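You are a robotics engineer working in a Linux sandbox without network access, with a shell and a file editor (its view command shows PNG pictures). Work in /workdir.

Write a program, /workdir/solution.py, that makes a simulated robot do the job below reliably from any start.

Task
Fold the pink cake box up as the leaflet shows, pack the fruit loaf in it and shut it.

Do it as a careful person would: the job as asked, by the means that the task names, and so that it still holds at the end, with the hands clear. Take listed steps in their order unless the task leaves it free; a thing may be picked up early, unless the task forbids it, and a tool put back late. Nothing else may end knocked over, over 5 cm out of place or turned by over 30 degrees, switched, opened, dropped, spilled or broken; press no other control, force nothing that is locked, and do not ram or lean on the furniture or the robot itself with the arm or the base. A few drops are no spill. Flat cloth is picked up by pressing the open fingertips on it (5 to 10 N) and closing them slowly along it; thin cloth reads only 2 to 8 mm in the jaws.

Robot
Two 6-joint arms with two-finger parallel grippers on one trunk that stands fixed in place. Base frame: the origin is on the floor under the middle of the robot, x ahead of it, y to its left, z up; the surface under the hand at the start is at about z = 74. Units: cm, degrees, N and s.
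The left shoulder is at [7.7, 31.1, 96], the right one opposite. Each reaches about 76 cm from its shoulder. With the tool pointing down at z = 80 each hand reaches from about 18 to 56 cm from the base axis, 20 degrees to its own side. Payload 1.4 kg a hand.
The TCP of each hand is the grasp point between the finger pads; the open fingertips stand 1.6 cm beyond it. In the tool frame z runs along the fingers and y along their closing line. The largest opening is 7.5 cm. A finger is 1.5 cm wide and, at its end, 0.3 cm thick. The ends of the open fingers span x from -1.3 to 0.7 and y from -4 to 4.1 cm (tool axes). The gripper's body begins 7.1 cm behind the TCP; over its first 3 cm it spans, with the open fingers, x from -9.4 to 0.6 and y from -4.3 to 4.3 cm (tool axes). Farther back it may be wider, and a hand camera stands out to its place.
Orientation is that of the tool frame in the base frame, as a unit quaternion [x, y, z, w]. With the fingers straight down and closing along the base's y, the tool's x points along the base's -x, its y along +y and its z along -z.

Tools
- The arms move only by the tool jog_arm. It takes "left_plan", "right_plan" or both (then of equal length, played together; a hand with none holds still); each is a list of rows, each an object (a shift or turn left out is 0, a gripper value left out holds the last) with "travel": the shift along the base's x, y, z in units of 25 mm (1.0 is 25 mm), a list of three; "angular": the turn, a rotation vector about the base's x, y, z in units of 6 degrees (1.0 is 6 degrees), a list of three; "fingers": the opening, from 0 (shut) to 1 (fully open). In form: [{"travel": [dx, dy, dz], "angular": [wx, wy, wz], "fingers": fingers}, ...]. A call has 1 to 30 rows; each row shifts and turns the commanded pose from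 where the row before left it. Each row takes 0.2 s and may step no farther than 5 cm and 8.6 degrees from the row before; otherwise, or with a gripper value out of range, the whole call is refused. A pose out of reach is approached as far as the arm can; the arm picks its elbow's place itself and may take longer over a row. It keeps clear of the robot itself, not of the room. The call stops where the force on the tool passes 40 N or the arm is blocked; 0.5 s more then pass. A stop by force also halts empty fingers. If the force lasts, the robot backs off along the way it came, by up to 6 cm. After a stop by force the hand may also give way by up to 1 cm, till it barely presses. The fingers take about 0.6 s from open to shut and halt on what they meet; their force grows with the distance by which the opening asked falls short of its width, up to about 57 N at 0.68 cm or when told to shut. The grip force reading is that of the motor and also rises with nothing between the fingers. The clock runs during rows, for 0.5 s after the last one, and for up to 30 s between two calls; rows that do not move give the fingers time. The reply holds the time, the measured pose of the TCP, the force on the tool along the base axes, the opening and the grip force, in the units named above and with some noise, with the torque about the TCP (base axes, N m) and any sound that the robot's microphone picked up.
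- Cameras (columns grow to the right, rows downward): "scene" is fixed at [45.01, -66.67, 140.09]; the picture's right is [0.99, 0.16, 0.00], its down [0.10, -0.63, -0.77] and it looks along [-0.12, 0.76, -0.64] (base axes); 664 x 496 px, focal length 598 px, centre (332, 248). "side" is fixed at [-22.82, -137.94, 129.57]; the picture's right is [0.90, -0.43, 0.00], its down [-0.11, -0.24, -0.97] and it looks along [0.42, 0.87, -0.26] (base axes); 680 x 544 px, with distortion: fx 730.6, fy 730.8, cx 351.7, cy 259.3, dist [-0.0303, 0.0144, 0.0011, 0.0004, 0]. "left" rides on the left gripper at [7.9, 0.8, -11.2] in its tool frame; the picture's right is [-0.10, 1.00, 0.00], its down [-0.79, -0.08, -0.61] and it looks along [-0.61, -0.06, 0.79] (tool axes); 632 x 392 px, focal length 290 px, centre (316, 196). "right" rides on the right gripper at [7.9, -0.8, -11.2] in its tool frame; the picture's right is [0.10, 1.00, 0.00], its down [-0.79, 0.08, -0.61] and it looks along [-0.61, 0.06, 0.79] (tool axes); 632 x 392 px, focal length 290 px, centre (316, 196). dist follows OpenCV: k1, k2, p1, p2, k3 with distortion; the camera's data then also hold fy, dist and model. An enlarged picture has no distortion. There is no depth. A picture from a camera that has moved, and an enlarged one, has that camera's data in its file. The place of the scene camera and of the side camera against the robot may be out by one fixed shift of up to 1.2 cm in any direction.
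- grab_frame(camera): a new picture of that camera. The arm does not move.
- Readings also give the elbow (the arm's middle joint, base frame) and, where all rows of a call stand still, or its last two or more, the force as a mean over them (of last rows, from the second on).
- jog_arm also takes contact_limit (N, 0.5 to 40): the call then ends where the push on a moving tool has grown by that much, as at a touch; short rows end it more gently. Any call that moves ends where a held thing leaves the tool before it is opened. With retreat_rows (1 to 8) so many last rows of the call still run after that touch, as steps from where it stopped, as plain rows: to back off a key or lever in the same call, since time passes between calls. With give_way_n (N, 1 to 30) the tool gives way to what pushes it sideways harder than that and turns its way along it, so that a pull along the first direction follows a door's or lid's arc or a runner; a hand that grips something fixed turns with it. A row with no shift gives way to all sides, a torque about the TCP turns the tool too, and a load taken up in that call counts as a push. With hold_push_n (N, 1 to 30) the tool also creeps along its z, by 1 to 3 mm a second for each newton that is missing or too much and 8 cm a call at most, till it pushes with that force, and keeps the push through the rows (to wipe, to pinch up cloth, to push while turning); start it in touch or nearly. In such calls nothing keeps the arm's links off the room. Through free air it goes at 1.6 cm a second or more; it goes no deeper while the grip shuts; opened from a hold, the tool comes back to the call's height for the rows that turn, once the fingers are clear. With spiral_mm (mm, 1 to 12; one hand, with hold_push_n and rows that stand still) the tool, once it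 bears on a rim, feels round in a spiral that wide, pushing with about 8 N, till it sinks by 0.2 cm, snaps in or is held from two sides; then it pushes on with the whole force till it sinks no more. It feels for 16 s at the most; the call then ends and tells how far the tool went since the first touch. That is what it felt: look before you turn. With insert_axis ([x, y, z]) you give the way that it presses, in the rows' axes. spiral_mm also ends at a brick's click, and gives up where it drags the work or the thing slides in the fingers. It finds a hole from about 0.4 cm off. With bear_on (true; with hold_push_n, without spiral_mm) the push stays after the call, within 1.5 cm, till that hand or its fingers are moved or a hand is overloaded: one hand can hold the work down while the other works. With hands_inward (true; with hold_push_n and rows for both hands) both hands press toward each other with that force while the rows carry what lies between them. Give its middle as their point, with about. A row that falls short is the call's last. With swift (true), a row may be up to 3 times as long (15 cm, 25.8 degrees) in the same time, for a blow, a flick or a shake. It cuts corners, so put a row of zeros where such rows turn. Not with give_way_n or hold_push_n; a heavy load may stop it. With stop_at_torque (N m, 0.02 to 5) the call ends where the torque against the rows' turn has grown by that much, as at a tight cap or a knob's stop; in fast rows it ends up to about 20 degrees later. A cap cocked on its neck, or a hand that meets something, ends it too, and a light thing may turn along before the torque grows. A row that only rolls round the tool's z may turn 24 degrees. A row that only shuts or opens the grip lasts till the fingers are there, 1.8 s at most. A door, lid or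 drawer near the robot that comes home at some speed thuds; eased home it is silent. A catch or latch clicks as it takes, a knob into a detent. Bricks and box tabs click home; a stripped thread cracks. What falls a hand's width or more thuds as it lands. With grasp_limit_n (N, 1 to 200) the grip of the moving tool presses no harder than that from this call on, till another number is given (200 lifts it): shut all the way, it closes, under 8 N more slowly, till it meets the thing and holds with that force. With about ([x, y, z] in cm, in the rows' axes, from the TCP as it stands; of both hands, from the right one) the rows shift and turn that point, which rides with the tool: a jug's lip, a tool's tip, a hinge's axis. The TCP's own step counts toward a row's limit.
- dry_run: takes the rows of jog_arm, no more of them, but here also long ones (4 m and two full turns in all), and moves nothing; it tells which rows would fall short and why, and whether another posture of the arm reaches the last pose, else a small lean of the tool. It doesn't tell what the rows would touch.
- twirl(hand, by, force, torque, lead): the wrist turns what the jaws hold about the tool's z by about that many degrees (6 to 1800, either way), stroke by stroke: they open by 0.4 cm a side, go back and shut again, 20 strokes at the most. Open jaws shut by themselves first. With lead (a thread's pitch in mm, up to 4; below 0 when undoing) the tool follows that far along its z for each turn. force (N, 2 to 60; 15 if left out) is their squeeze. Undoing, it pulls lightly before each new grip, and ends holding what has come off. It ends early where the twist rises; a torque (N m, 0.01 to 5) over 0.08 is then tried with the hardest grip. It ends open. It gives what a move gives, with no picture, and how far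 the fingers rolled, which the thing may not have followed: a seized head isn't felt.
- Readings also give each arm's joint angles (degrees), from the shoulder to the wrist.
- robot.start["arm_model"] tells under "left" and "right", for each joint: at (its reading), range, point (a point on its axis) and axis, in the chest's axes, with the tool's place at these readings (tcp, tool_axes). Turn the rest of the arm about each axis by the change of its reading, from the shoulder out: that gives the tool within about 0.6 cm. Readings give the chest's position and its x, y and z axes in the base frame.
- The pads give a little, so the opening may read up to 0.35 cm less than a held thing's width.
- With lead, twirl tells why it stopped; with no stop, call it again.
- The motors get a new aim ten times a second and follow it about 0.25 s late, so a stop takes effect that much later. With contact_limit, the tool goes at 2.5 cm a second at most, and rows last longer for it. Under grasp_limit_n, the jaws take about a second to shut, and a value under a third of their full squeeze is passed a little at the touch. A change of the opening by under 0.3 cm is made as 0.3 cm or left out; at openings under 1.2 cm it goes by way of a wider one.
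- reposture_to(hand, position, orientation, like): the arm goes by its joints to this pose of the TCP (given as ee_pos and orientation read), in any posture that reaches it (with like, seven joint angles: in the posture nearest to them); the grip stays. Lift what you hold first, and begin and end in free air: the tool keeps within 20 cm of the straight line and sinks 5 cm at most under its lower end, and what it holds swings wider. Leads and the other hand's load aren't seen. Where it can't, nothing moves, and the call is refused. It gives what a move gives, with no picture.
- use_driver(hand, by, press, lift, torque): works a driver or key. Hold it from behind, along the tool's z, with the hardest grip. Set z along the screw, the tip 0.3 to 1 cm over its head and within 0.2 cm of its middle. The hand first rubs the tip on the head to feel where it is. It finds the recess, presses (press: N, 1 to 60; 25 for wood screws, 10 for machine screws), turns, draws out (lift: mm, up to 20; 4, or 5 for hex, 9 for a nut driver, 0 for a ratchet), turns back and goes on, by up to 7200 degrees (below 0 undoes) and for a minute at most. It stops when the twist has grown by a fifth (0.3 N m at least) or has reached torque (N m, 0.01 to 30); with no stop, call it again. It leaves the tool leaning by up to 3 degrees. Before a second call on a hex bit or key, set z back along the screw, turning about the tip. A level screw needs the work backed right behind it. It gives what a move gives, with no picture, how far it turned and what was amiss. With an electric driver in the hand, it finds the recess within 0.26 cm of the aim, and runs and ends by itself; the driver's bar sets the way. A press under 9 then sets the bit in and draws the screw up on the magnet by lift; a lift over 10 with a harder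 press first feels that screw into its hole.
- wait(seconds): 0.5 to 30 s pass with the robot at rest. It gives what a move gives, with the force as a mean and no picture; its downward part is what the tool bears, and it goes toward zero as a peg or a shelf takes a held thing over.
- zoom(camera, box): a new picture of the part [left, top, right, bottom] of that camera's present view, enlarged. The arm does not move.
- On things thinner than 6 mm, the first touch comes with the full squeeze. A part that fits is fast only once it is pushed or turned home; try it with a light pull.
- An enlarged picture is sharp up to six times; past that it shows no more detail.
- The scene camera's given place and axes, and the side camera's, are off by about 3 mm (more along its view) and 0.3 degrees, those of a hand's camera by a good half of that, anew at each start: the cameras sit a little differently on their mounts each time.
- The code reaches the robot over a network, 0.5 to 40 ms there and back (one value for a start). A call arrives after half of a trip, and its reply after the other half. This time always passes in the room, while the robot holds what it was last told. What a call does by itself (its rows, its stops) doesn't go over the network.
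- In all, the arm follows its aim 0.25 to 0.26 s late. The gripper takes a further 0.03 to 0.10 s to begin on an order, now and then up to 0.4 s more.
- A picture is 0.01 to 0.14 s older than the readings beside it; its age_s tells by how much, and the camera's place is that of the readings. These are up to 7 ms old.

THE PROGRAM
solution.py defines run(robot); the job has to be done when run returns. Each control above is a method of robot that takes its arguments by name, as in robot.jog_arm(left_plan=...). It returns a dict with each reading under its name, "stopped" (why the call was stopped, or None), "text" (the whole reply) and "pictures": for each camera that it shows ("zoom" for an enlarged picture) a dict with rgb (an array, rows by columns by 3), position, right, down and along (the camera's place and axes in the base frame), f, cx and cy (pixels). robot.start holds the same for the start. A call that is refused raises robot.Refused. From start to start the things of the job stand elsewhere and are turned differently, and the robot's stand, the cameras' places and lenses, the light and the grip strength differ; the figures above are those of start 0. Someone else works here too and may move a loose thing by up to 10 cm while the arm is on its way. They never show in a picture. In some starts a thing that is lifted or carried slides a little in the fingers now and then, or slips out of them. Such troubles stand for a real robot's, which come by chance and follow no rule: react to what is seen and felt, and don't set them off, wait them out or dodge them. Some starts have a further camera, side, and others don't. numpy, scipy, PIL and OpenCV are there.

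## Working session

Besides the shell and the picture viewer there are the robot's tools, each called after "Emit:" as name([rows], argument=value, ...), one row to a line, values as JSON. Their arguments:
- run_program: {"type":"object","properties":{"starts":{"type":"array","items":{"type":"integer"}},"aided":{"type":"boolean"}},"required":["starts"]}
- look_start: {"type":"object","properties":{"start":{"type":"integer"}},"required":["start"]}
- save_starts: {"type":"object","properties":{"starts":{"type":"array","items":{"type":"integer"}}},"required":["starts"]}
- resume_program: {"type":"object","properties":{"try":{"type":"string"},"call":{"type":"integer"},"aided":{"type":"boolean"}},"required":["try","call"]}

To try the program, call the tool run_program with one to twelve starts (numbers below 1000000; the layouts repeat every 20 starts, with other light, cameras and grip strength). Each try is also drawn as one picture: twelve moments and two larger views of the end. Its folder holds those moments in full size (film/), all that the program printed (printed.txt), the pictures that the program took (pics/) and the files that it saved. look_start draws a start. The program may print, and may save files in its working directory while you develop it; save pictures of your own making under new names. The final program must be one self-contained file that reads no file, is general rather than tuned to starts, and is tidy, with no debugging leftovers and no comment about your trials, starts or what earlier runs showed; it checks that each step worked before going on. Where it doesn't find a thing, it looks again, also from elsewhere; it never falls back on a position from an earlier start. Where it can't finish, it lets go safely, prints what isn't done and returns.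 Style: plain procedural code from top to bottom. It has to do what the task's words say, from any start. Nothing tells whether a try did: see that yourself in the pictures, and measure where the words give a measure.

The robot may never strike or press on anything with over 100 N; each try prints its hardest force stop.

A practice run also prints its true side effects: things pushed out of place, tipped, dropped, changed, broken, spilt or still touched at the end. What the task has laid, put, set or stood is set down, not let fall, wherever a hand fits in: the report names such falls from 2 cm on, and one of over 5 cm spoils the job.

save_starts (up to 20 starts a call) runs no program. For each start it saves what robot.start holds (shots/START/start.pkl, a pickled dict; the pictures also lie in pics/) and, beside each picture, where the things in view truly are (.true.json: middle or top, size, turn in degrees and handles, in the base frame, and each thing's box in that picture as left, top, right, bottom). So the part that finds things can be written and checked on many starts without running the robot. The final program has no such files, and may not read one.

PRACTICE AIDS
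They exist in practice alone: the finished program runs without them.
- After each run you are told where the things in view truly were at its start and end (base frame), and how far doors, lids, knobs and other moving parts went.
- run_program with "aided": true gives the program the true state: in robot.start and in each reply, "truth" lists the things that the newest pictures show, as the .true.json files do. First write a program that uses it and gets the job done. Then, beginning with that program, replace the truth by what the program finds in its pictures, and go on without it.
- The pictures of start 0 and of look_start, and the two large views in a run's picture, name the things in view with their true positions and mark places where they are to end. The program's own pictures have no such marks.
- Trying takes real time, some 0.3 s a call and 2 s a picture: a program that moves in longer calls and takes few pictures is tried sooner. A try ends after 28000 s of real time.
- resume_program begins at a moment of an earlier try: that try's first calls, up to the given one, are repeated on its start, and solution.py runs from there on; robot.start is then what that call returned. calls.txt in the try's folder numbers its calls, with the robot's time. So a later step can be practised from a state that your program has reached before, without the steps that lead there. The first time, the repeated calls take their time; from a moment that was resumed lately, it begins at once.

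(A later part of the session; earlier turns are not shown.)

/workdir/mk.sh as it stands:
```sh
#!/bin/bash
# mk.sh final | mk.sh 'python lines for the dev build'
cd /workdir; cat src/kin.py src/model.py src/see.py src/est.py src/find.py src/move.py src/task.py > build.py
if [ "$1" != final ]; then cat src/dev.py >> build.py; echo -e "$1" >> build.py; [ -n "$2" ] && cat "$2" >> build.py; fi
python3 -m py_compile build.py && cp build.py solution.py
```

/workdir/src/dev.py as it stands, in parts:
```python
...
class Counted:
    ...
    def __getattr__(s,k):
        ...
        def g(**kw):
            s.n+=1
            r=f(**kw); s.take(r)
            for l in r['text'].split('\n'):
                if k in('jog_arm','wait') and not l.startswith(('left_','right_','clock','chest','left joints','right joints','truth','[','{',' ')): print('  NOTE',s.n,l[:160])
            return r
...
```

Emit:
run_program(starts=[1,8,12,13], aided=true)

```text
start 1: the program ran to its end; ended at 93 s after 58 calls; force stops 0; side effects: none; picture: runs/060_start1/film.png
truly, at the start (base frame, cm): pink cake box middle [25.1, 16.9, 74.1], turned -28.0 degrees; fruit loaf middle [30.1, -7.5, 75.5], turned -37.0 degrees; pink cake box inside top [25.1, 17.0, 74.3], turned -28.0 degrees; pink cake box lid middle [32.2, 30.2, 74.1], turned to -0.0 degrees (shut 90.0, open 0.0); pink cake box back wall middle [28.8, 23.8, 74.1], turned to -0.0 degrees (shut 90.0, open 0.0); pink cake box right lid wing middle [40.2, 26.2, 74.1], turned to 0.0 degrees (shut 90.0, open 0.0); pink cake box right front ear middle [30.5, 5.2, 74.1], turned to -0.0 degrees (shut 90.0, open 0.0); pink cake box lid flap middle [35.4, 36.2, 74.1], turned to -0.0 degrees (shut 90.0, open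 0.0); pink cake box right back ear middle [37.8, 18.9, 74.1], turned to 0.0 degrees (shut 90.0, open 0.0); pink cake box inner wall middle [18.6, 4.7, 74.1], turned to 0.0 degrees (shut 90.0, open 0.0); pink cake box left lid wing middle [24.4, 34.7, 74.1], turned to 0.0 degrees (shut 90.0, open 0.0); pink cake box wall top middle [20.0, 7.3, 74.1], turned to -0.0 degrees (shut 90.0, open 0.0); pink cake box front wall middle [21.4, 10.0, 74.1], turned to -0.0 degrees (shut 90.0, open 0.0); pink cake box left back ear middle [19.6, 28.6, 74.1], turned to 0.0 degrees (shut 90.0, open 0.0); pink cake box right side middle [34.2, 12.0, 74.1], turned to -0.0 degrees (shut 90.0, open 0.0); pink cake box left side middle [16.0, 21.8, 74.1], turned to -0.0 degrees (shut 90.0, open 0.0)
truly, at the end (base frame, cm): pink cake box middle [40.3, 0.5, 74.2], turned -89.0 degrees; fruit loaf middle [49.9, -26.0, 75.5], turned 0.0 degrees; pink cake box inside top [40.5, 0.5, 74.3], turned -89.0 degrees; pink cake box right front ear middle [32.7, -9.9, 74.2], turned to 0.1 degrees (shut 90.0, open 0.0); pink cake box left front ear middle [32.5, 10.7, 74.2], turned to 0.0 degrees (shut 90.0, open 0.0); pink cake box right side middle [40.5, -9.8, 74.1], turned to -0.0 degrees (shut 90.0, open 0.0); pink cake box left side middle [40.2, 10.9, 74.2], turned to -0.0 degrees (shut 90.0, open 0.0); pink cake box front wall middle [32.5, 0.4, 74.2], turned to 0.0 degrees (shut 90.0, open 0.0); pink cake box wall top middle [29.5, 0.4, 74.2], turned to 0.0 degrees (shut 90.0, open 0.0); pink cake box inner wall middle [26.6, 0.4, 74.2], turned to 0.0 degrees (shut 90.0, open 0.0); pink cake box left back ear middle [48.0, 10.9, 74.2], turned to 0.1 degrees (shut 90.0, open 0.0); pink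 cake box right back ear middle [48.2, -9.7, 74.2], turned to 0.1 degrees (shut 90.0, open 0.0); pink cake box back wall middle [48.2, 0.6, 74.2], turned to 0.0 degrees (shut 90.0, open 0.0); pink cake box left lid wing middle [55.6, 9.7, 74.2], turned to 0.0 degrees (shut 90.0, open 0.0); pink cake box right lid wing middle [55.8, -8.3, 74.2], turned to 0.0 degrees (shut 90.0, open 0.0); pink cake box lid middle [55.5, 0.7, 74.2], turned to -0.0 degrees (shut 90.0, open 0.0)
truly, parts that move: pink cake box lid turns from 90 (shut) to 0 (open) degrees: -0 at the start, -0 to -0 on the way, -0 at the end; pink cake box back wall turns from 90 (shut) to 0 (open) degrees: -0 at the start, -0 to -0 on the way, 0 at the end; pink cake box right lid wing turns from 90 (shut) to 0 (open) degrees: 0 at the start, 0 to 0 on the way, 0 at the end; pink cake box right front ear turns from 90 (shut) to 0 (open) degrees: -0 at the start, -0 to 0.1 on the way, 0.1 at the end; pink cake box lid flap turns from 90 (shut) to 0 (open) degrees: -0 at the start, -0 to -0 on the way, 0 at the end; pink cake box right back ear turns from 90 (shut) to 0 (open) degrees: 0 at the start, 0 to 0.1 on the way, 0.1 at the end; pink cake box inner wall turns from 90 (shut) to 0 (open) degrees: 0 at the start, 0 to 0 on the way, 0 at the end; pink cake box left lid wing turns from 90 (shut) to 0 (open) degrees: 0 at the start, 0 to 0 on the way, 0 at the end

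start 8: the program ran to its end; ended at 127 s after 81 calls; force stops 0; side effects: none; picture: runs/060_start8/film.png
truly, at the start (base frame, cm): pink cake box middle [31.9, 8.3, 74.1], turned -175.0 degrees; fruit loaf middle [30.1, -27.4, 75.5], turned 171.0 degrees; pink cake box inside top [31.9, 8.1, 74.3], turned -175.0 degrees; pink cake box front wall middle [31.2, 16.1, 74.1], turned to -0.0 degrees (shut 90.0, open 0.0); pink cake box wall top middle [30.9, 19.0, 74.1], turned to -0.0 degrees (shut 90.0, open 0.0); pink cake box lid flap middle [33.9, -13.6, 74.1], turned to -0.0 degrees (shut 90.0, open 0.0); pink cake box inner wall middle [30.6, 22.0, 74.1], turned to 0.0 degrees (shut 90.0, open 0.0); pink cake box right front ear middle [20.9, 15.0, 74.1], turned to -0.0 degrees (shut 90.0, open 0.0); pink cake box lid middle [33.3, -6.8, 74.1], turned to -0.0 degrees (shut 90.0, open 0.0); pink cake box right lid wing middle [24.4, -7.9, 74.1], turned to 0.0 degrees (shut 90.0, open 0.0); pink cake box right side middle [21.6, 7.3, 74.1], turned to -0.0 degrees (shut 90.0, open 0.0); pink cake box left front ear middle [41.4, 16.9, 74.1], turned to -0.0 degrees (shut 90.0, open 0.0); pink cake box left side middle [42.2, 9.2, 74.1], turned to -0.0 degrees (shut 90.0, open 0.0); pink cake box back wall middle [32.6, 0.5, 74.1], turned to -0.0 degrees (shut 90.0, open 0.0); pink cake box left lid wing middle [42.3, -6.2, 74.1], turned to 0.0 degrees (shut 90.0, open 0.0); pink cake box right back ear middle [22.4, -0.4, 74.1], turned to 0.0 degrees (shut 90.0, open 0.0)
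truly, at the end (base frame, cm): pink cake box middle [39.7, 0.4, 74.2], turned -91.0 degrees; fruit loaf middle [50.5, -25.4, 75.5], turned 180.0 degrees; pink cake box inside top [39.8, 0.4, 74.3], turned -91.0 degrees; pink cake box left front ear middle [32.1, 10.8, 74.2], turned to 0.1 degrees (shut 90.0, open 0.0); pink cake box right front ear middle [31.7, -9.8, 74.2], turned to 0.1 degrees (shut 90.0, open 0.0); pink cake box left side middle [39.9, 10.7, 74.1], turned to -0.0 degrees (shut 90.0, open 0.0); pink cake box right side middle [39.5, -9.9, 74.1], turned to -0.0 degrees (shut 90.0, open 0.0); pink cake box front wall middle [31.8, 0.5, 74.2], turned to 0.1 degrees (shut 90.0, open 0.0); pink cake box wall top middle [28.8, 0.6, 74.2], turned to 0.2 degrees (shut 90.0, open 0.0); pink cake box inner wall middle [25.9, 0.6, 74.2], turned to 0.2 degrees (shut 90.0, open 0.0); pink cake box right back ear middle [47.2, -10.1, 74.2], turned to 0.1 degrees (shut 90.0, open 0.0); pink cake box left back ear middle [47.6, 10.5, 74.2], turned to 0.2 degrees (shut 90.0, open 0.0); pink cake box back wall middle [47.5, 0.2, 74.2], turned to 0.0 degrees (shut 90.0, open 0.0); pink cake box right lid wing middle [54.8, -8.9, 74.2], turned to 0.1 degrees (shut 90.0, open 0.0); pink cake box left lid wing middle [55.2, 9.1, 74.2], turned to 0.1 degrees (shut 90.0, open 0.0); pink cake box lid middle [54.8, 0.1, 74.2], turned to -0.0 degrees (shut 90.0, open 0.0)
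truly, parts that move: pink cake box front wall turns from 90 (shut) to 0 (open) degrees: -0 at the start, -0 to 0.1 on the way, 0.1 at the end; pink cake box wall top turns from 90 (shut) to 0 (open) degrees: -0 at the start, -0.2 to 0.2 on the way, 0.2 at the end; pink cake box lid flap turns from 90 (shut) to 0 (open) degrees: -0 at the start, -0 to -0 on the way, 0 at the end; pink cake box inner wall turns from 90 (shut) to 0 (open) degrees: 0 at the start, 0 to 0.2 on the way, 0.2 at the end; pink cake box right front ear turns from 90 (shut) to 0 (open) degrees: -0 at the start, -0 to 0.1 on the way, 0.1 at the end; pink cake box lid turns from 90 (shut) to 0 (open) degrees: -0 at the start, -0 to 0.1 on the way, -0 at the end; pink cake box right lid wing turns from 90 (shut) to 0 (open) degrees: 0 at the start, 0 to 0.1 on the way, 0.1 at the end; pink cake box right side turns from 90 (shut) to 0 (open) degrees: -0 at the start, -0 to 0.1 on the way, -0 at the end

start 12: the program ran to its end; ended at 85 s after 56 calls; force stops 0; side effects: none; picture: runs/060_start12/film.png
truly, at the start (base frame, cm): pink cake box middle [33.1, 9.8, 74.1], turned -123.0 degrees; fruit loaf middle [35.7, -21.8, 75.5], turned -139.0 degrees; pink cake box inside top [33.2, 9.7, 74.3], turned -123.0 degrees; pink cake box front wall middle [26.5, 14.0, 74.1], turned to -0.0 degrees (shut 90.0, open 0.0); pink cake box wall top middle [24.0, 15.6, 74.1], turned to -0.0 degrees (shut 90.0, open 0.0); pink cake box left side middle [38.7, 18.4, 74.1], turned to -0.0 degrees (shut 90.0, open 0.0); pink cake box left front ear middle [32.2, 22.6, 74.1], turned to -0.0 degrees (shut 90.0, open 0.0); pink cake box back wall middle [39.7, 5.5, 74.1],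 turned to -0.0 degrees (shut 90.0, open 0.0); pink cake box inner wall middle [21.5, 17.2, 74.1], turned to -0.0 degrees (shut 90.0, open 0.0); pink cake box right side middle [27.5, 1.1, 74.1], turned to -0.0 degrees (shut 90.0, open 0.0); pink cake box right front ear middle [21.0, 5.3, 74.1], turned to -0.0 degrees (shut 90.0, open 0.0); pink cake box left back ear middle [45.2, 14.2, 74.1], turned to 0.0 degrees (shut 90.0, open 0.0); pink cake box right lid wing middle [41.1, -6.1, 74.1], turned to 0.0 degrees (shut 90.0, open 0.0); pink cake box right back ear middle [34.0, -3.1, 74.1], turned to 0.0 degrees (shut 90.0, open 0.0); pink cake box lid middle [45.8, 1.6, 74.1], turned to -0.0 degrees (shut 90.0, open 0.0); pink cake box left lid wing middle [50.9, 9.0, 74.1], turned to 0.0 degrees (shut 90.0, open 0.0)
truly, at the end (base frame, cm): pink cake box middle [39.7, 0.0, 74.2], turned -93.0 degrees; fruit loaf middle [50.3, -25.2, 75.5], turned -180.0 degrees; pink cake box inside top [39.9, 0.0, 74.3], turned -93.0 degrees; pink cake box left front ear middle [32.4, 10.7, 74.2], turned to 0.1 degrees (shut 90.0, open 0.0); pink cake box right front ear middle [31.5, -9.9, 74.2], turned to 0.1 degrees (shut 90.0, open 0.0); pink cake box right side middle [39.2, -10.3, 74.1], turned to -0.0 degrees (shut 90.0, open 0.0); pink cake box left side middle [40.2, 10.3, 74.1], turned to -0.0 degrees (shut 90.0, open 0.0); pink cake box front wall middle [31.9, 0.4, 74.2], turned to 0.1 degrees (shut 90.0, open 0.0); pink cake box wall top middle [28.9, 0.5, 74.2], turned to -0.0 degrees (shut 90.0, open 0.0); pink cake box right back ear middle [47.0, -10.6, 74.2], turned to 0.0 degrees (shut 90.0, open 0.0); pink cake box inner wall middle [25.9, 0.7, 74.2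], turned to -0.0 degrees (shut 90.0, open 0.0); pink cake box left back ear middle [47.9, 10.0, 74.2], turned to 0.3 degrees (shut 90.0, open 0.0); pink cake box back wall middle [47.5, -0.3, 74.2], turned to 0.0 degrees (shut 90.0, open 0.0); pink cake box right lid wing middle [54.6, -9.7, 74.2], turned to 0.0 degrees (shut 90.0, open 0.0); pink cake box left lid wing middle [55.5, 8.3, 74.2], turned to 0.0 degrees (shut 90.0, open 0.0); pink cake box lid middle [54.8, -0.7, 74.2], turned to -0.0 degrees (shut 90.0, open 0.0)
truly, parts that move: pink cake box front wall turns from 90 (shut) to 0 (open) degrees: -0 at the start, -0 to 0.1 on the way, 0.1 at the end; pink cake box wall top turns from 90 (shut) to 0 (open) degrees: -0 at the start, -0 to -0 on the way, -0 at the end; pink cake box left side turns from 90 (shut) to 0 (open) degrees: -0 at the start, -0 to 0.1 on the way, -0 at the end; pink cake box left front ear turns from 90 (shut) to 0 (open) degrees: -0 at the start, -0 to 0.1 on the way, 0.1 at the end; pink cake box back wall turns from 90 (shut) to 0 (open) degrees: -0 at the start, -0 to -0 on the way, 0 at the end; pink cake box inner wall turns from 90 (shut) to 0 (open) degrees: -0 at the start, -0 to -0 on the way, -0 at the end; pink cake box right side turns from 90 (shut) to 0 (open) degrees: -0 at the start, -0 to 0.1 on the way, -0 at the end; pink cake box right front ear turns from 90 (shut) to 0 (open) degrees: -0 at the start, -0 to 0.1 on the way, 0.1 at the end

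start 13: the program ran to its end; ended at 136 s after 81 calls; force stops 0; side effects: none; picture: runs/060_start13/film.png
truly, at the start (base frame, cm): pink cake box middle [40.8, 23.2, 74.1], turned 28.0 degrees; fruit loaf middle [42.0, -4.2, 75.5], turned -97.0 degrees; pink cake box inside top [40.7, 23.4, 74.3], turned 28.0 degrees; pink cake box left back ear middle [28.1, 25.2, 74.1], turned to 0.0 degrees (shut 90.0, open 0.0); pink cake box left lid wing middle [25.6, 32.5, 74.1], turned to 0.0 degrees (shut 90.0, open 0.0); pink cake box back wall middle [37.1, 30.1, 74.1], turned to -0.0 degrees (shut 90.0, open 0.0); pink cake box left side middle [31.8, 18.3, 74.1], turned to -0.0 degrees (shut 90.0, open 0.0); pink cake box lid middle [33.6, 36.5, 74.1], turned to -0.0 degrees (shut 90.0, open 0.0); pink cake box lid flap middle [30.4, 42.5, 74.1], turned to -0.0 degrees (shut 90.0, open 0.0); pink cake box left front ear middle [35.5, 11.5, 74.1], turned to -0.0 degrees (shut 90.0, open 0.0); pink cake box right lid wing middle [41.4, 41.0, 74.1], turned to 0.0 degrees (shut 90.0, open 0.0); pink cake box right back ear middle [46.2, 35.0, 74.1], turned to 0.0 degrees (shut 90.0, open 0.0); pink cake box front wall middle [44.6, 16.4, 74.1], turned to -0.0 degrees (shut 90.0, open 0.0); pink cake box right side middle [49.9, 28.2, 74.1], turned to -0.0 degrees (shut 90.0, open 0.0); pink cake box wall top middle [46.0, 13.7, 74.1], turned to -0.0 degrees (shut 90.0, open 0.0); pink cake box inner wall middle [47.4, 11.1, 74.1], turned to 0.0 degrees (shut 90.0, open 0.0)
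truly, at the end (base frame, cm): pink cake box middle [40.6, 0.0, 74.2], turned -88.0 degrees; fruit loaf middle [49.2, -26.3, 75.5], turned 179.0 degrees; pink cake box inside top [40.8, 0.0, 74.3], turned -88.0 degrees; pink cake box left front ear middle [32.6, 10.0, 74.2], turned to 0.1 degrees (shut 90.0, open 0.0); pink cake box right front ear middle [33.2, -10.6, 74.2], turned to 0.0 degrees (shut 90.0, open 0.0); pink cake box left side middle [40.3, 10.3, 74.1], turned to -0.0 degrees (shut 90.0, open 0.0); pink cake box right side middle [40.9, -10.3, 74.1], turned to -0.0 degrees (shut 90.0, open 0.0); pink cake box front wall middle [32.8, -0.3, 74.2], turned to 0.1 degrees (shut 90.0, open 0.0); pink cake box wall top middle [29.8, -0.4, 74.2], turned to 0.1 degrees (shut 90.0, open 0.0); pink cake box inner wall middle [26.8, -0.4, 74.2], turned to 0.1 degrees (shut 90.0, open 0.0); pink cake box left back ear middle [48.1, 10.5, 74.2], turned to 0.1 degrees (shut 90.0, open 0.0); pink cake box right back ear middle [48.7, -10.1, 74.2], turned to 0.1 degrees (shut 90.0, open 0.0); pink cake box back wall middle [48.4, 0.2, 74.2], turned to 0.0 degrees (shut 90.0, open 0.0); pink cake box left lid wing middle [55.7, 9.4, 74.2], turned to 0.1 degrees (shut 90.0, open 0.0); pink cake box right lid wing middle [56.2, -8.6, 74.2], turned to 0.2 degrees (shut 90.0, open 0.0); pink cake box lid middle [55.7, 0.4, 74.2], turned to -0.0 degrees (shut 90.0, open 0.0)
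truly, parts that move: pink cake box left back ear turns from 90 (shut) to 0 (open) degrees: 0 at the start, 0 to 0.1 on the way, 0.1 at the end; pink cake box left lid wing turns from 90 (shut) to 0 (open) degrees: 0 at the start, 0 to 0.1 on the way, 0.1 at the end; pink cake box back wall turns from 90 (shut) to 0 (open) degrees: -0 at the start, -0 to -0 on the way, 0 at the end; pink cake box left side turns from 90 (shut) to 0 (open) degrees: -0 at the start, -0 to 0.1 on the way, -0 at the end; pink cake box lid turns from 90 (shut) to 0 (open) degrees: -0 at the start, -0 to 0.1 on the way, -0 at the end; pink cake box lid flap turns from 90 (shut) to 0 (open) degrees: -0 at the start, -0 to -0 on the way, 0 at the end; pink cake box left front ear turns from 90 (shut) to 0 (open) degrees: -0 at the start, -0 to 0.1 on the way, 0.1 at the end; pink cake box right lid wing turns from 90 (shut) to 0 (open) degrees: 0 at the start, 0 to 0.2 on the way, 0.2 at the end
```

```bash
cd /workdir; for d in runs/060*; do echo $d; grep -E "LOOK|LOAF|NOTE|TROUBLE|Trace|Error|STOP" $d/log.txt | sed 's/  */ /g' | cut -c1-150; done
```

```text
runs/060_start1
LOOK 1 locate:True #0 agree 240/293 255/276 169/220 243/356 err [ 0. -0.1 -0.4] cpu 2.8
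LOAF 5 scene [ 29.8 -7.7 143.3 1.7] err [-0.3 -0.2 0.3]
LOAF 6 right [ 29.9 -7.6 142.9 1.1] err [-0.2 -0.1 -0.1]
LOAF 7 side [ 30.1 -8.2 143.5 1. ] err [-0. -0.7 0.5]
 NOTE 4 head pan, tilt: [17.5, 69.5]
 NOTE 5 head pan, tilt: [17.5, 69.5]
 NOTE 6 head pan, tilt: [17.5, 69.5]
 NOTE 7 head pan, tilt: [17.5, 69.5]
 NOTE 8 head pan, tilt: [17.5, 69.5]
 NOTE 9 head pan, tilt: [17.5, 69.5]
LOAF 8 right [ 29.9 -7.4 142.9 1.4] err [-0.2 0.1 -0.1]
 NOTE 11 head pan, tilt: [17.5, 69.5]
 NOTE 12 head pan, tilt: [17.5, 69.5]
 NOTE 13 head pan, tilt: [17.5, 69.5]
 NOTE 14 head pan, tilt: [17.5, 69.5]
 NOTE 15 head pan, tilt: [17.5, 69.5]
 NOTE 16 head pan, tilt: [17.5, 69.5]
 NOTE 17 head pan, tilt: [17.5, 69.5]
 NOTE 18 head pan, tilt: [17.5, 69.5]
 NOTE 19 head pan, tilt: [17.5, 69.5]
LOAF 9 right [ 49.8 -25.8 179.4 1.1] err [-0.1 0.2 -0.6]
 NOTE 21 head pan, tilt: [17.5, 69.5]
 NOTE 22 head pan, tilt: [17.5, 69.5]
 NOTE 23 head pan, tilt: [17.5, 69.5]
 NOTE 24 head pan, tilt: [17.5, 69.5]
 NOTE 25 head pan, tilt: [17.5, 69.5]
 NOTE 26 head pan, tilt: [17.5, 69.5]
 NOTE 27 head pan, tilt: [17.5, 69.5]
 NOTE 28 head pan, tilt: [17.5, 69.5]
 NOTE 29 head pan, tilt: [17.5, 69.5]
 NOTE 30 head pan, tilt: [17.5, 69.5]
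LOOK 10 locate:True #34 agree 263/352 263/286 246/312 331/418 err [-0.1 -0.2 -0.5] cpu 2.7
 NOTE 35 head pan, tilt: [17.5, 69.5]
 NOTE 36 head pan, tilt: [17.5, 69.5]
 NOTE 37 head pan, tilt: [17.5, 69.5]
 NOTE 38 head pan, tilt: [17.5, 69.5]
 NOTE 39 head pan, tilt: [17.5, 69.5]
 NOTE 40 head pan, tilt: [17.5, 69.5]
 NOTE 41 head pan, tilt: [17.5, 69.5]
 NOTE 42 head pan, tilt: [17.5, 69.5]
LOOK 14 locate:True #46 agree 321/386 257/283 209/275 279/352 err [-0. -0.3 0.2] cpu 2.8
 NOTE 47 head pan, tilt: [17.5, 69.5]
 NOTE 48 head pan, tilt: [17.5, 69.5]
 NOTE 49 head pan, tilt: [17.5, 69.5]
 NOTE 50 head pan, tilt: [17.5, 69.5]
 NOTE 51 head pan, tilt: [17.5, 69.5]
 NOTE 52 head pan, tilt: [17.5, 69.5]
 NOTE 53 head pan, tilt: [17.5, 69.5]
 NOTE 54 head pan, tilt: [17.5, 69.5]
LOOK 18 locate:True #58 agree 351/422 237/285 210/289 267/343 err [-0.1 -0.2 -0.3] cpu 2.8
STOP 3 #58
runs/060_start12
LOOK 1 locate:True #0 agree 236/302 157/181 244/301 179/261 err [-0.6 -0.1 0.3] cpu 2.7
LOAF 5 scene [ 35.3 -22. 40.9 1.4] err [-0.4 -0.2 -0.1]
LOAF 6 right [ 35.1 -21.8 41. 1.3] err [-0.6 -0. 0. ]
LOAF 7 side None err None
LOAF 8 right [ 35.1 -22. 41.1 1.3] err [-0.6 -0.2 0.1]
LOAF 9 right [ 49.7 -25.5 0.5 1. ] err [-0.6 -0.3 0.5]
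LOOK 10 locate:True #32 agree 225/242 248/297 240/312 140/305 err [-0.7 0.1 0.6] cpu 2.6
LOOK 14 locate:True #44 agree 229/256 238/292 216/289 132/321 err [-0.7 -0. -0.2] cpu 2.5
LOOK 18 locate:True #56 agree 233/259 235/293 216/288 129/322 err [-0.7 -0. 0.5] cpu 2.5
STOP 3 #56
runs/060_start13
LOOK 1 locate:True #0 agree 310/411 38/39 325/373 144/326 err [-0.3 0.3 0.6] cpu 2.8
LOAF 5 scene [41.6 -4. 82.9 1.2] err [-0.4 0.2 -0.1]
LOAF 6 right [41.6 -4.1 83.2 0.8] err [-0.4 0.1 0.2]
LOAF 7 side [41.8 -7.5 43.2 10.2] err [ -0.2 -3.3 -39.8]
LOAF 8 right [42. -3.8 83.4 0.7] err [-0. 0.4 0.4]
LOAF 9 right [ 49. -25.8 0.2 1.2] err [-0.2 0.5 1.2]
LOOK 10 locate:True #33 agree 212/315 248/293 271/324 151/319 err [-0.5 0. 0.3] cpu 2.6
LOOK 14 locate:True #45 agree 210/331 311/342 262/335 159/304 err [-0.4 0. -0.4] cpu 2.6
LOOK 18 locate:True #57 agree 189/319 290/333 223/289 138/291 err [-0.5 0.1 -0.2] cpu 2.7
LOOK 22 locate:True #69 agree 167/294 240/291 236/285 126/277 err [-0.4 0.2 -0.2] cpu 2.5
LOOK 26 locate:True #81 agree 202/322 228/299 222/288 143/342 err [-0.6 0.1 -0.3] cpu 2.5
STOP 3 #81
runs/060_start8
LOOK 1 locate:True #0 agree 261/297 261/301 247/277 186/267 err [ 0. -0.2 0.1] cpu 2.7
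LOAF 5 scene [ 30.2 -27.8 171. 0.9] err [ 0.1 -0.4 -0. ]
LOAF 6 right [ 30.8 -27.6 171. 2.9] err [ 0.7 -0.2 0. ]
LOAF 7 side [ 30.6 -27.5 171.3 2.4] err [ 0.5 -0.1 0.3]
LOAF 8 right [ 29.8 -27.7 171.3 1.4] err [-0.3 -0.3 0.3]
LOAF 9 right [ 50.3 -25.5 0.1 1.1] err [-0.2 -0.1 0.1]
LOOK 10 locate:True #33 agree 254/283 273/329 289/312 172/234 err [ 0.1 -0.3 -0.2] cpu 2.6
LOOK 14 locate:True #45 agree 303/330 271/348 347/366 219/280 err [ 0.2 -0.1 -0.5] cpu 2.5
LOOK 18 locate:True #57 agree 297/335 225/298 292/334 212/258 err [ 0. -0.3 -0.2] cpu 2.6
LOOK 22 locate:True #69 agree 288/331 236/289 250/294 242/299 err [ 0. -0.2 0.1] cpu 2.6
LOOK 26 locate:True #81 agree 295/355 235/290 234/287 257/314 err [ 0. -0.3 -0.1] cpu 2.5
STOP 3 #81
```

```bash
cd /workdir; sed -i "s/not l.startswith(('left_',/not l.startswith(('head pan','left_',/" src/dev.py; cat > lg.sh <<'EOF'
#!/bin/bash
# lg.sh run [pattern] : summary of logs
cd /workdir; for d in runs/$1*; do echo "== $d"; grep -E "${2:-LOOK|NOTE|TROUBLE|Trace|Error|STOP|GAVE|END|STEP}" $d/log.txt | sed -E 's/  */ /g; s/ cpu [0-9.]+//; s/\[ /[/g' | cut -c1-${W:-170}; done
EOF
chmod +x lg.sh; ./mk.sh "DEV.update(retry=False)"
```

```text
(no output)
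```

Emit:
run_program(starts=[12,5], aided=true)

```text
start 12: the program ran to its end; ended at 450 s after 253 calls; force stops 0; side effects: cake box front is still touched; cake box inner is still touched; picture: runs/061_start12/film.png
truly, at the start (base frame, cm): pink cake box middle [33.1, 9.8, 74.1], turned -123.0 degrees; fruit loaf middle [35.7, -21.8, 75.5], turned -139.0 degrees; pink cake box inside top [33.2, 9.7, 74.3], turned -123.0 degrees; pink cake box front wall middle [26.5, 14.0, 74.1], turned to -0.0 degrees (shut 90.0, open 0.0); pink cake box wall top middle [24.0, 15.6, 74.1], turned to -0.0 degrees (shut 90.0, open 0.0); pink cake box left side middle [38.7, 18.4, 74.1], turned to -0.0 degrees (shut 90.0, open 0.0); pink cake box left front ear middle [32.2, 22.6, 74.1], turned to -0.0 degrees (shut 90.0, open 0.0); pink cake box back wall middle [39.7, 5.5, 74.1], turned to -0.0 degrees (shut 90.0, open 0.0); pink cake box inner wall middle [21.5, 17.2, 74.1], turned to -0.0 degrees (shut 90.0, open 0.0); pink cake box right side middle [27.5, 1.1, 74.1], turned to -0.0 degrees (shut 90.0, open 0.0); pink cake box right front ear middle [21.0, 5.3, 74.1], turned to -0.0 degrees (shut 90.0, open 0.0); pink cake box left back ear middle [45.2, 14.2, 74.1], turned to 0.0 degrees (shut 90.0, open 0.0); pink cake box right lid wing middle [41.1, -6.1, 74.1], turned to 0.0 degrees (shut 90.0, open 0.0); pink cake box right back ear middle [34.0, -3.1, 74.1], turned to 0.0 degrees (shut 90.0, open 0.0); pink cake box lid middle [45.8, 1.6, 74.1], turned to -0.0 degrees (shut 90.0, open 0.0); pink cake box left lid wing middle [50.9, 9.0, 74.1], turned to 0.0 degrees (shut 90.0, open 0.0)
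truly, at the end (base frame, cm): pink cake box middle [41.9, -8.1, 74.2], turned -3.0 degrees; fruit loaf middle [50.4, -25.4, 75.5], turned -180.0 degrees; pink cake box inside top [41.9, -8.0, 74.4], turned -3.0 degrees; pink cake box left front ear middle [37.0, -12.7, 77.0], turned to 89.6 degrees (shut 90.0, open 0.0); pink cake box wall top middle [41.7, -13.0, 79.5], turned to 91.2 degrees (shut 90.0, open 0.0); pink cake box front wall middle [41.7, -13.3, 76.9], turned to 89.7 degrees (shut 90.0, open 0.0); pink cake box inner wall middle [41.7, -12.7, 76.9], turned to 89.3 degrees (shut 90.0, open 0.0); pink cake box left side middle [34.3, -7.7, 77.0], turned to 89.3 degrees (shut 90.0, open 0.0); pink cake box right front ear middle [46.4, -13.2, 76.9], turned to 89.6 degrees (shut 90.0, open 0.0); pink cake box left back ear middle [37.4, -3.4, 77.0], turned to 96.2 degrees (shut 90.0, open 0.0); pink cake box left lid wing middle [33.8, 7.7, 74.4], turned to 0.3 degrees (shut 90.0, open 0.0); pink cake box back wall middle [42.4, -0.3, 74.2], turned to 0.1 degrees (shut 90.0, open 0.0); pink cake box right side middle [49.6, -8.6, 76.8], turned to 89.3 degrees (shut 90.0, open 0.0); pink cake box lid middle [42.8, 7.0, 74.3], turned to 0.0 degrees (shut 90.0, open 0.0); pink cake box right back ear middle [50.3, -0.8, 76.8], turned to -4.6 degrees (shut 90.0, open 0.0); pink cake box lid flap middle [43.1, 13.8, 74.3], turned to 0.2 degrees (shut 90.0, open 0.0)
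truly, parts that move: pink cake box front wall turns from 90 (shut) to 0 (open) degrees: -0 at the start, -1.3 to 91.5 on the way, 89.7 at the end; pink cake box wall top turns from 90 (shut) to 0 (open) degrees: -0 at the start, -0 to 98.9 on the way, 91.2 at the end; pink cake box left side turns from 90 (shut) to 0 (open) degrees: -0 at the start, -0 to 142 on the way, 89.3 at the end; pink cake box left front ear turns from 90 (shut) to 0 (open) degrees: -0 at the start, -16 to 149.1 on the way, 89.6 at the end; pink cake box back wall turns from 90 (shut) to 0 (open) degrees: -0 at the start, -1.4 to 0.8 on the way, 0.1 at the end; pink cake box inner wall turns from 90 (shut) to 0 (open) degrees: -0 at the start, -0 to 109.6 on the way, 89.3 at the end; pink cake box right side turns from 90 (shut) to 0 (open) degrees: -0 at the start, -0 to 142.3 on the way, 89.3 at the end; pink cake box right front ear turns from 90 (shut) to 0 (open) degrees: -0 at the start, -16.9 to 149.4 on the way, 89.6 at the end

start 5: the program ran to its end; ended at 300 s after 167 calls; force stops 0; side effects: cake box is still touched; picture: runs/061_start5/film.png
truly, at the start (base frame, cm): pink cake box middle [46.1, 16.9, 74.1], turned -83.0 degrees; fruit loaf middle [52.4, -9.3, 75.5], turned -76.0 degrees; pink cake box inside top [46.2, 16.9, 74.3], turned -83.0 degrees; pink cake box wall top middle [35.3, 15.6, 74.1], turned to -0.0 degrees (shut 90.0, open 0.0); pink cake box inner wall middle [32.4, 15.3, 74.1], turned to 0.0 degrees (shut 90.0, open 0.0); pink cake box front wall middle [38.3, 16.0, 74.1], turned to -0.0 degrees (shut 90.0, open 0.0); pink cake box left front ear middle [37.2, 26.2, 74.1], turned to -0.0 degrees (shut 90.0, open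 0.0); pink cake box left side middle [44.9, 27.1, 74.1], turned to -0.0 degrees (shut 90.0, open 0.0); pink cake box right front ear middle [39.6, 5.8, 74.1], turned to -0.0 degrees (shut 90.0, open 0.0); pink cake box right side middle [47.3, 6.7, 74.1], turned to -0.0 degrees (shut 90.0, open 0.0); pink cake box back wall middle [53.9, 17.8, 74.1], turned to -0.0 degrees (shut 90.0, open 0.0); pink cake box left back ear middle [52.6, 28.0, 74.1], turned to 0.0 degrees (shut 90.0, open 0.0); pink cake box right back ear middle [55.0, 7.6, 74.1], turned to 0.0 degrees (shut 90.0, open 0.0); pink cake box lid middle [61.1, 18.7, 74.1], turned to -0.0 degrees (shut 90.0, open 0.0); pink cake box left lid wing middle [60.3, 27.6, 74.1], turned to 0.0 degrees (shut 90.0, open 0.0); pink cake box right lid wing middle [62.4, 9.8, 74.1], turned to 0.0 degrees (shut 90.0, open 0.0)
truly, at the end (base frame, cm): pink cake box middle [38.2, -3.0, 74.1], turned 0.0 degrees; fruit loaf middle [49.7, -25.2, 75.5], turned 180.0 degrees; pink cake box inside top [38.2, -2.8, 74.3], turned 0.0 degrees; pink cake box left side middle [30.3, -3.0, 76.8], turned to 84.7 degrees (shut 90.0, open 0.0); pink cake box inner wall middle [38.3, -16.7, 74.8], turned to 11.2 degrees (shut 90.0, open 0.0); pink cake box wall top middle [38.3, -13.8, 74.2], turned to 2.3 degrees (shut 90.0, open 0.0); pink cake box left front ear middle [33.3, -8.0, 77.1], turned to 86.8 degrees (shut 90.0, open 0.0); pink cake box front wall middle [38.3, -10.8, 74.1], turned to -0.0 degrees (shut 90.0, open 0.0); pink cake box back wall middle [38.2, 4.9, 74.2], turned to 0.0 degrees (shut 90.0, open 0.0); pink cake box left back ear middle [30.0, 4.7, 76.8], turned to -5.2 degrees (shut 90.0, open 0.0);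 pink cake box right front ear middle [43.2, -7.9, 77.0], turned to 87.6 degrees (shut 90.0, open 0.0); pink cake box right side middle [46.1, -2.9, 76.8], turned to 85.5 degrees (shut 90.0, open 0.0); pink cake box right back ear middle [46.4, 4.8, 76.8], turned to -7.3 degrees (shut 90.0, open 0.0); pink cake box lid middle [38.1, 12.2, 74.2], turned to 0.0 degrees (shut 90.0, open 0.0); pink cake box left lid wing middle [29.1, 12.4, 74.2], turned to 0.2 degrees (shut 90.0, open 0.0); pink cake box right lid wing middle [47.1, 12.5, 74.2], turned to 0.1 degrees (shut 90.0, open 0.0)
truly, parts that move: pink cake box wall top turns from 90 (shut) to 0 (open) degrees: -0 at the start, -0 to 15.2 on the way, 2.3 at the end; pink cake box inner wall turns from 90 (shut) to 0 (open) degrees: 0 at the start, 0 to 31.3 on the way, 11.2 at the end; pink cake box front wall turns from 90 (shut) to 0 (open) degrees: -0 at the start, -0.1 to 0.3 on the way, -0 at the end; pink cake box left front ear turns from 90 (shut) to 0 (open) degrees: -0 at the start, -17.2 to 146.6 on the way, 86.8 at the end; pink cake box left side turns from 90 (shut) to 0 (open) degrees: -0 at the start, -0 to 142.4 on the way, 84.7 at the end; pink cake box right front ear turns from 90 (shut) to 0 (open) degrees: -0 at the start, -19.6 to 147.9 on the way, 87.6 at the end; pink cake box right side turns from 90 (shut) to 0 (open) degrees: -0 at the start, -0 to 143.3 on the way, 85.5 at the end; pink cake box back wall turns from 90 (shut) to 0 (open) degrees: -0 at the start, -0 to 0.7 on the way, 0 at the end
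```

```bash
cd /workdir; ./lg.sh 061 'LOOK|NOTE|TROUBLE|Trace|Error' | grep -v locate; tail -32 runs/061_start5/log.txt | cut -c1-200; echo; tail -14 runs/061_start12/log.txt | cut -c1-200
```

```text
== runs/061_start12
LOOK 22 lift_edge:1008 #63 agree 213/250 223/263 err [-0.5 0. -0.3]
LOOK 24 survey:1026 #80 agree 178/248 174/209 err [-0.5 0.2 -0.1] bearR -0/-5 fearR -0/-5
LOOK 26 lift_edge:1008 #85 agree 197/250 160/175 err [-0.6 0.1 -0.1] bearR -0/-5 fearR -0/-5
LOOK 28 survey:1026 #102 agree 137/187 152/201 err [-0.6 -0.1 -0.3] bearL 0/-4 bearR -0/-5 fearL -0/-4 fearR -0/-5
LOOK 30 fold_front_ear:1077 #107 agree 100/133 126/171 err [-0.6 0. -0.2] bearL 0/-4 bearR -0/-5 fearL -0/-4 fearR -0/-5
LOOK 32 survey:1026 #125 agree 140/187 179/255 err [-0.6 -0.3 0.3] bearL 0/-4 bearR -0/-5 fearL -0/-4
LOOK 34 fold_front_ear:1077 #130 agree 144/181 116/136 err [-0.6 -0.2 0.4] bearR -0/-5
LOOK 36 survey:1026 #148 agree 162/225 156/206 err [-0.7 0.1 0.1] bearR -0/-5
LOOK 38 carry_by_side:956 #152 agree 129/190 err [-0.7 0.1 0. ] bearR -0/-5
LOOK 39 carry_by_side:962 #161 agree 136/215 err [-0.8 0.1 -0.1] bearR -0/-5
LOOK 40 lift_edge:1008 #166 agree 197/249 148/207 err [-0.7 0. 0.1] bearR -0/-5
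 NOTE 199 stopped in row 4 (right hand): the held thing left the tool; the commanded pose is now the measured one
LOOK 42 lock_front:1160 #205 agree 97/139 err [-0.9 0.2 -0. ] bearR -0/-5 inner 100/109 top 80/70
LOOK 43 lock_front:1160 #215 agree 100/142 err [-0.9 0.3 -0.2] bearR -0/-5 inner 100/108 top 80/70
LOOK 44 lock_front:1160 #225 agree 102/139 err [-0.8 0.2 -0.4] bearR -0/-5 top 80/76
 NOTE 227 heard: click, click
LOOK 45 hold_front:973 #231 agree 101/131 err [-0.8 0.2 -0.4] bearR -0/-5
LOOK 46 hold_front:981 #243 agree 92/123 err [-0.9 -0.2 0.1] bearR -0/-5
LOOK 47 fold_back_ear:1191 #250 agree 77/120 err [-0.8 0.1 0.9] bearL 28/96 bearR -0/-5
TROUBLE fold_back_ear (-1,) the ear stays at 28 degrees #250
== runs/061_start5
LOOK 18 lift_edge:1008 #51 agree 215/254 236/267 err [0.1 -0.1 -0.5]
LOOK 20 survey:1026 #68 agree 177/254 177/206 err [0.2 0.1 -0.3] bearR -0/-7 fearR -0/-7
LOOK 22 lift_edge:1008 #73 agree 187/242 166/183 err [0.2 -0. -0.3] bearR -0/-7 fearR -0/-7
LOOK 24 survey:1026 #90 agree 134/189 145/190 err [0.3 -0.3 -0.5] bearL -0/-5 bearR -0/-7 fearL -0/-5 fearR -0/-7
LOOK 26 fold_front_ear:1077 #95 agree 106/133 107/165 err [0.2 -0.4 -0.3] bearL -0/-5 bearR -0/-7 fearL -0/-5 fearR -0/-7
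LOOK 28 survey:1026 #113 agree 135/186 163/226 err [0.2 -0.6 -0.7] bearL -0/-5 bearR -0/-7 fearL -0/-5
LOOK 30 fold_front_ear:1077 #118 agree 99/145 121/146 err [0.2 -0.5 -0.6] bearL -0/-5 bearR -0/-7 fearL -0/-5
LOOK 32 survey:1026 #136 agree 156/225 157/217 err [0.3 -0.1 0. ] bearL -0/-5 bearR -0/-7
LOOK 34 carry_by_side:956 #140 agree 137/196 err [0.2 -0.1 -0. ] bearL -0/-5 bearR -0/-7
LOOK 35 carry_by_side:962 #149 agree 127/177 err [0.2 -0.5 -0.3] bearL -0/-5 bearR -0/-7
LOOK 36 lift_edge:1008 #154 agree 180/249 140/209 err [0.3 -0.4 0. ] bearL -0/-5 bearR -0/-7
TROUBLE fold_front () the fingers missed the inner wall #164
 g pinch_card:866 #124 t227 fearL 33 sideL 91 | l tip [-5.7 -8. 3.3] off [-0. -0.1 -0.1] F [-2. -2. 0.] w 0.19
 m fold_front_ear:1083 #125 t231 fearL 146 | l tip [-5.8 -2. 3.2] off [-0. -0.4 -0.2] F [-3. -3. 1.] w 0.19
 w fold_front_ear:1084 #126 t240 
 m fold_front_ear:1085 #127 t243 fearL 90 | l tip [-4. -4.9 3.2] off [-0.1 -0.1 -0.2] F [-2. -3. -1.] w 0.19
 g fold_front_ear:1086 #128 t244 fearL 87 sideL 85 | l tip [-3.8 -5.1 3.2] off [0.1 -0.3 -0.2] F [-2. -3. 1.] w 1.98
 m fold_front_ear:1088 #129 t246 | l tip [-3.8 -4.7 8.4] off [0.2 0.1 0.4] F [0. -1. -2.] w 1.98
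 m let_go:878 #130 t248 | r tip [3.4 8.3 5.3] off [-0.1 -0.2 -0.9] F [1. -0. -4.] w 0.00
 t fold_front_ear:1090 #132 t251 
 t survey:1025 #134 t255 
LOOK 32 survey:1026 #136 agree 156/225 157/217 err [ 0.3 -0.1  0. ] bearL -0/-5 bearR -0/-7 cpu 0.9
STEP 7 fold and lock the front wall #136 t255
 t carry_by_side:955 #139 t260 
LOOK 34 carry_by_side:956 #140 agree 137/196 err [ 0.2 -0.1 -0. ] bearL -0/-5 bearR -0/-7 cpu 0.1
 m carry_by_side:957 #141 t262 | r tip [8.3 -1.7 3.8] off [0.3 0.3 0. ] F [0. 0. 2.] w 3.01
 g pinch_card:866 #142 t263 sideR 90 | box [39.5 0. -90. ] | r tip [8.3 -1.6 3.8] off [0.3 0.4 0. ] F [0. -1. 6.] w 0.22
 m slide_held:943 #143 t268 | box [38.5 -2.8 0. ] | r tip [5.1 6.5 4.1] off [-0.2 0.1 0.3] F [4. -6. 0.] w 0.22
 g carry_by_side:960 #147 t272 sideR 86 | box [38.2 -3. 0. ] | r tip [8. -2.1 3.6] off [-0. -0.1 -0.2] F [1. 1. 2.] w 3.01
 m carry_by_side:961 #148 t274 | r tip [8.1 -2.2 9. ] off [0. -0.2 -0. ] F [0. 1. -2.] w 3.01
LOOK 35 carry_by_side:962 #149 agree 127/177 err [ 0.2 -0.5 -0.3] bearL -0/-5 bearR -0/-7 cpu 0.1
 t lift_edge:1007 #152 t280 
LOOK 36 lift_edge:1008 #154 agree 180/249 140/209 err [ 0.3 -0.4  0. ] bearL -0/-5 bearR -0/-7 cpu 0.3
 m lift_edge:1009 #155 t282 | l tip [-2.6 0.4 1.8] off [0. 0.4 -0.2] F [0. 0. 2.] w 0.00 | r tip [-4.6 -15.3 2.2] off [-0.5 -0. -0.3] F [0. -0. 2.] w 3.90
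 m press:872 #156 t282 | l tip [-2.5 0.4 0.5] off [0.1 0.4 -0.3] F [0. -0. 3.] w 0.00
 m press:873 #157 t285 | l tip [-3.1 1.1 -0.4] off [-0.5 1.1 -0.7] F [0. -0. 27.] w 0.00
 m lift_edge:1012 #158 t287 | r tip [-4.7 -15.4 0.5] off [-0.6 -0.1 -0. ] F [1. -1. 10.] w 3.90
 m lift_edge:1013 #159 t289 | r tip [-4.6 -13.8 0.7] off [-0.5 0.8 0.2] F [-5. -23. 8.] w 4.06 | l tip [-2.9 0.2 0.3] off [-0.3 0.2 0. ] F [-2. 11. 28.] w 0.00
 m lift_edge:1020 #160 t292 inner 31 top 15 | r tip [-4.5 -12.4 4.7] off [-0.4 -0.9 -0.9] F [0. -8. 0.] w 3.97
 m lift_edge:1021 #161 t294 inner 11 top 1 | r tip [-4.3 -16.5 5. ] off [-0.2 -0. -0.2] F [-1. 0. 2.] w 3.90 | l tip [-3.2 1. -0.3] off [-0.6 1. -0.6] F [3. -2. 28.] w 0.00
 m raise_front:1113 #162 t295 | r tip [-3. -16.6 1.6] off [-0.4 0.1 -0.1] F [-0. -1. 2.] w 3.90
 m raise_front:1114 #163 t299 | r tip [-3.4 -11.4 3.2] off [-0.8 0.7 0.1] F [-3. 0. 1.] w 0.00
 g pinch_card:866 #164 t300 | r tip [-3.4 -11.4 3.2] off [-0.8 0.7 0.1] F [-4. 1. 2.] w 0.00
TROUBLE fold_front () the fingers missed the inner wall #164

STEP 8 turn the left back ear in #228 t412
 t hold_front:972 #230 t414 
LOOK 45 hold_front:973 #231 agree 101/131 err [-0.8  0.2 -0.4] bearR -0/-5 cpu 0.2
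 m hold_front:974 #232 t415 | r tip [-2.7 -4.5 3.4] off [-0.1 0.2 0. ] F [1. 0. 2.] w 2.99
 g hold_front:976 #235 t419 | r tip [-2.6 -4.8 3.5] off [-0. -0.1 0.1] F [1. -1. 1.] w 0.88
 t hold_front:979 #238 t423 
 m slide_held:943 #239 t426 | box [41.9 -7.8 -2. ] | r tip [0.4 -10.7 3.4] off [0.2 -0.1 -0. ] F [5. 4. 1.] w 0.88
LOOK 46 hold_front:981 #243 agree 92/123 err [-0.9 -0.2  0.1] bearR -0/-5 cpu 0.1
 t fold_back_ear:1186 #246 t434 
 m fold_back_ear:1187 #247 t438 bearL 161 | box [41.9 -8.2 -3. ] | l tip [-5.5 1.9 4.6] off [-1. -0.7 0.8] F [4. -0. -2.] w 0.00
 w fold_back_ear:1188 #248 t446 
 m fold_back_ear:1189 #249 t449 bearL 96 | l tip [-6.8 8.4 7.9] off [0. -0.2 0.1] F [-0. -1. -3.] w 0.00
LOOK 47 fold_back_ear:1191 #250 agree 77/120 err [-0.8  0.1  0.9] bearL 28/96 bearR -0/-5 cpu 0.5
TROUBLE fold_back_ear (-1,) the ear stays at 28 degrees #250
```

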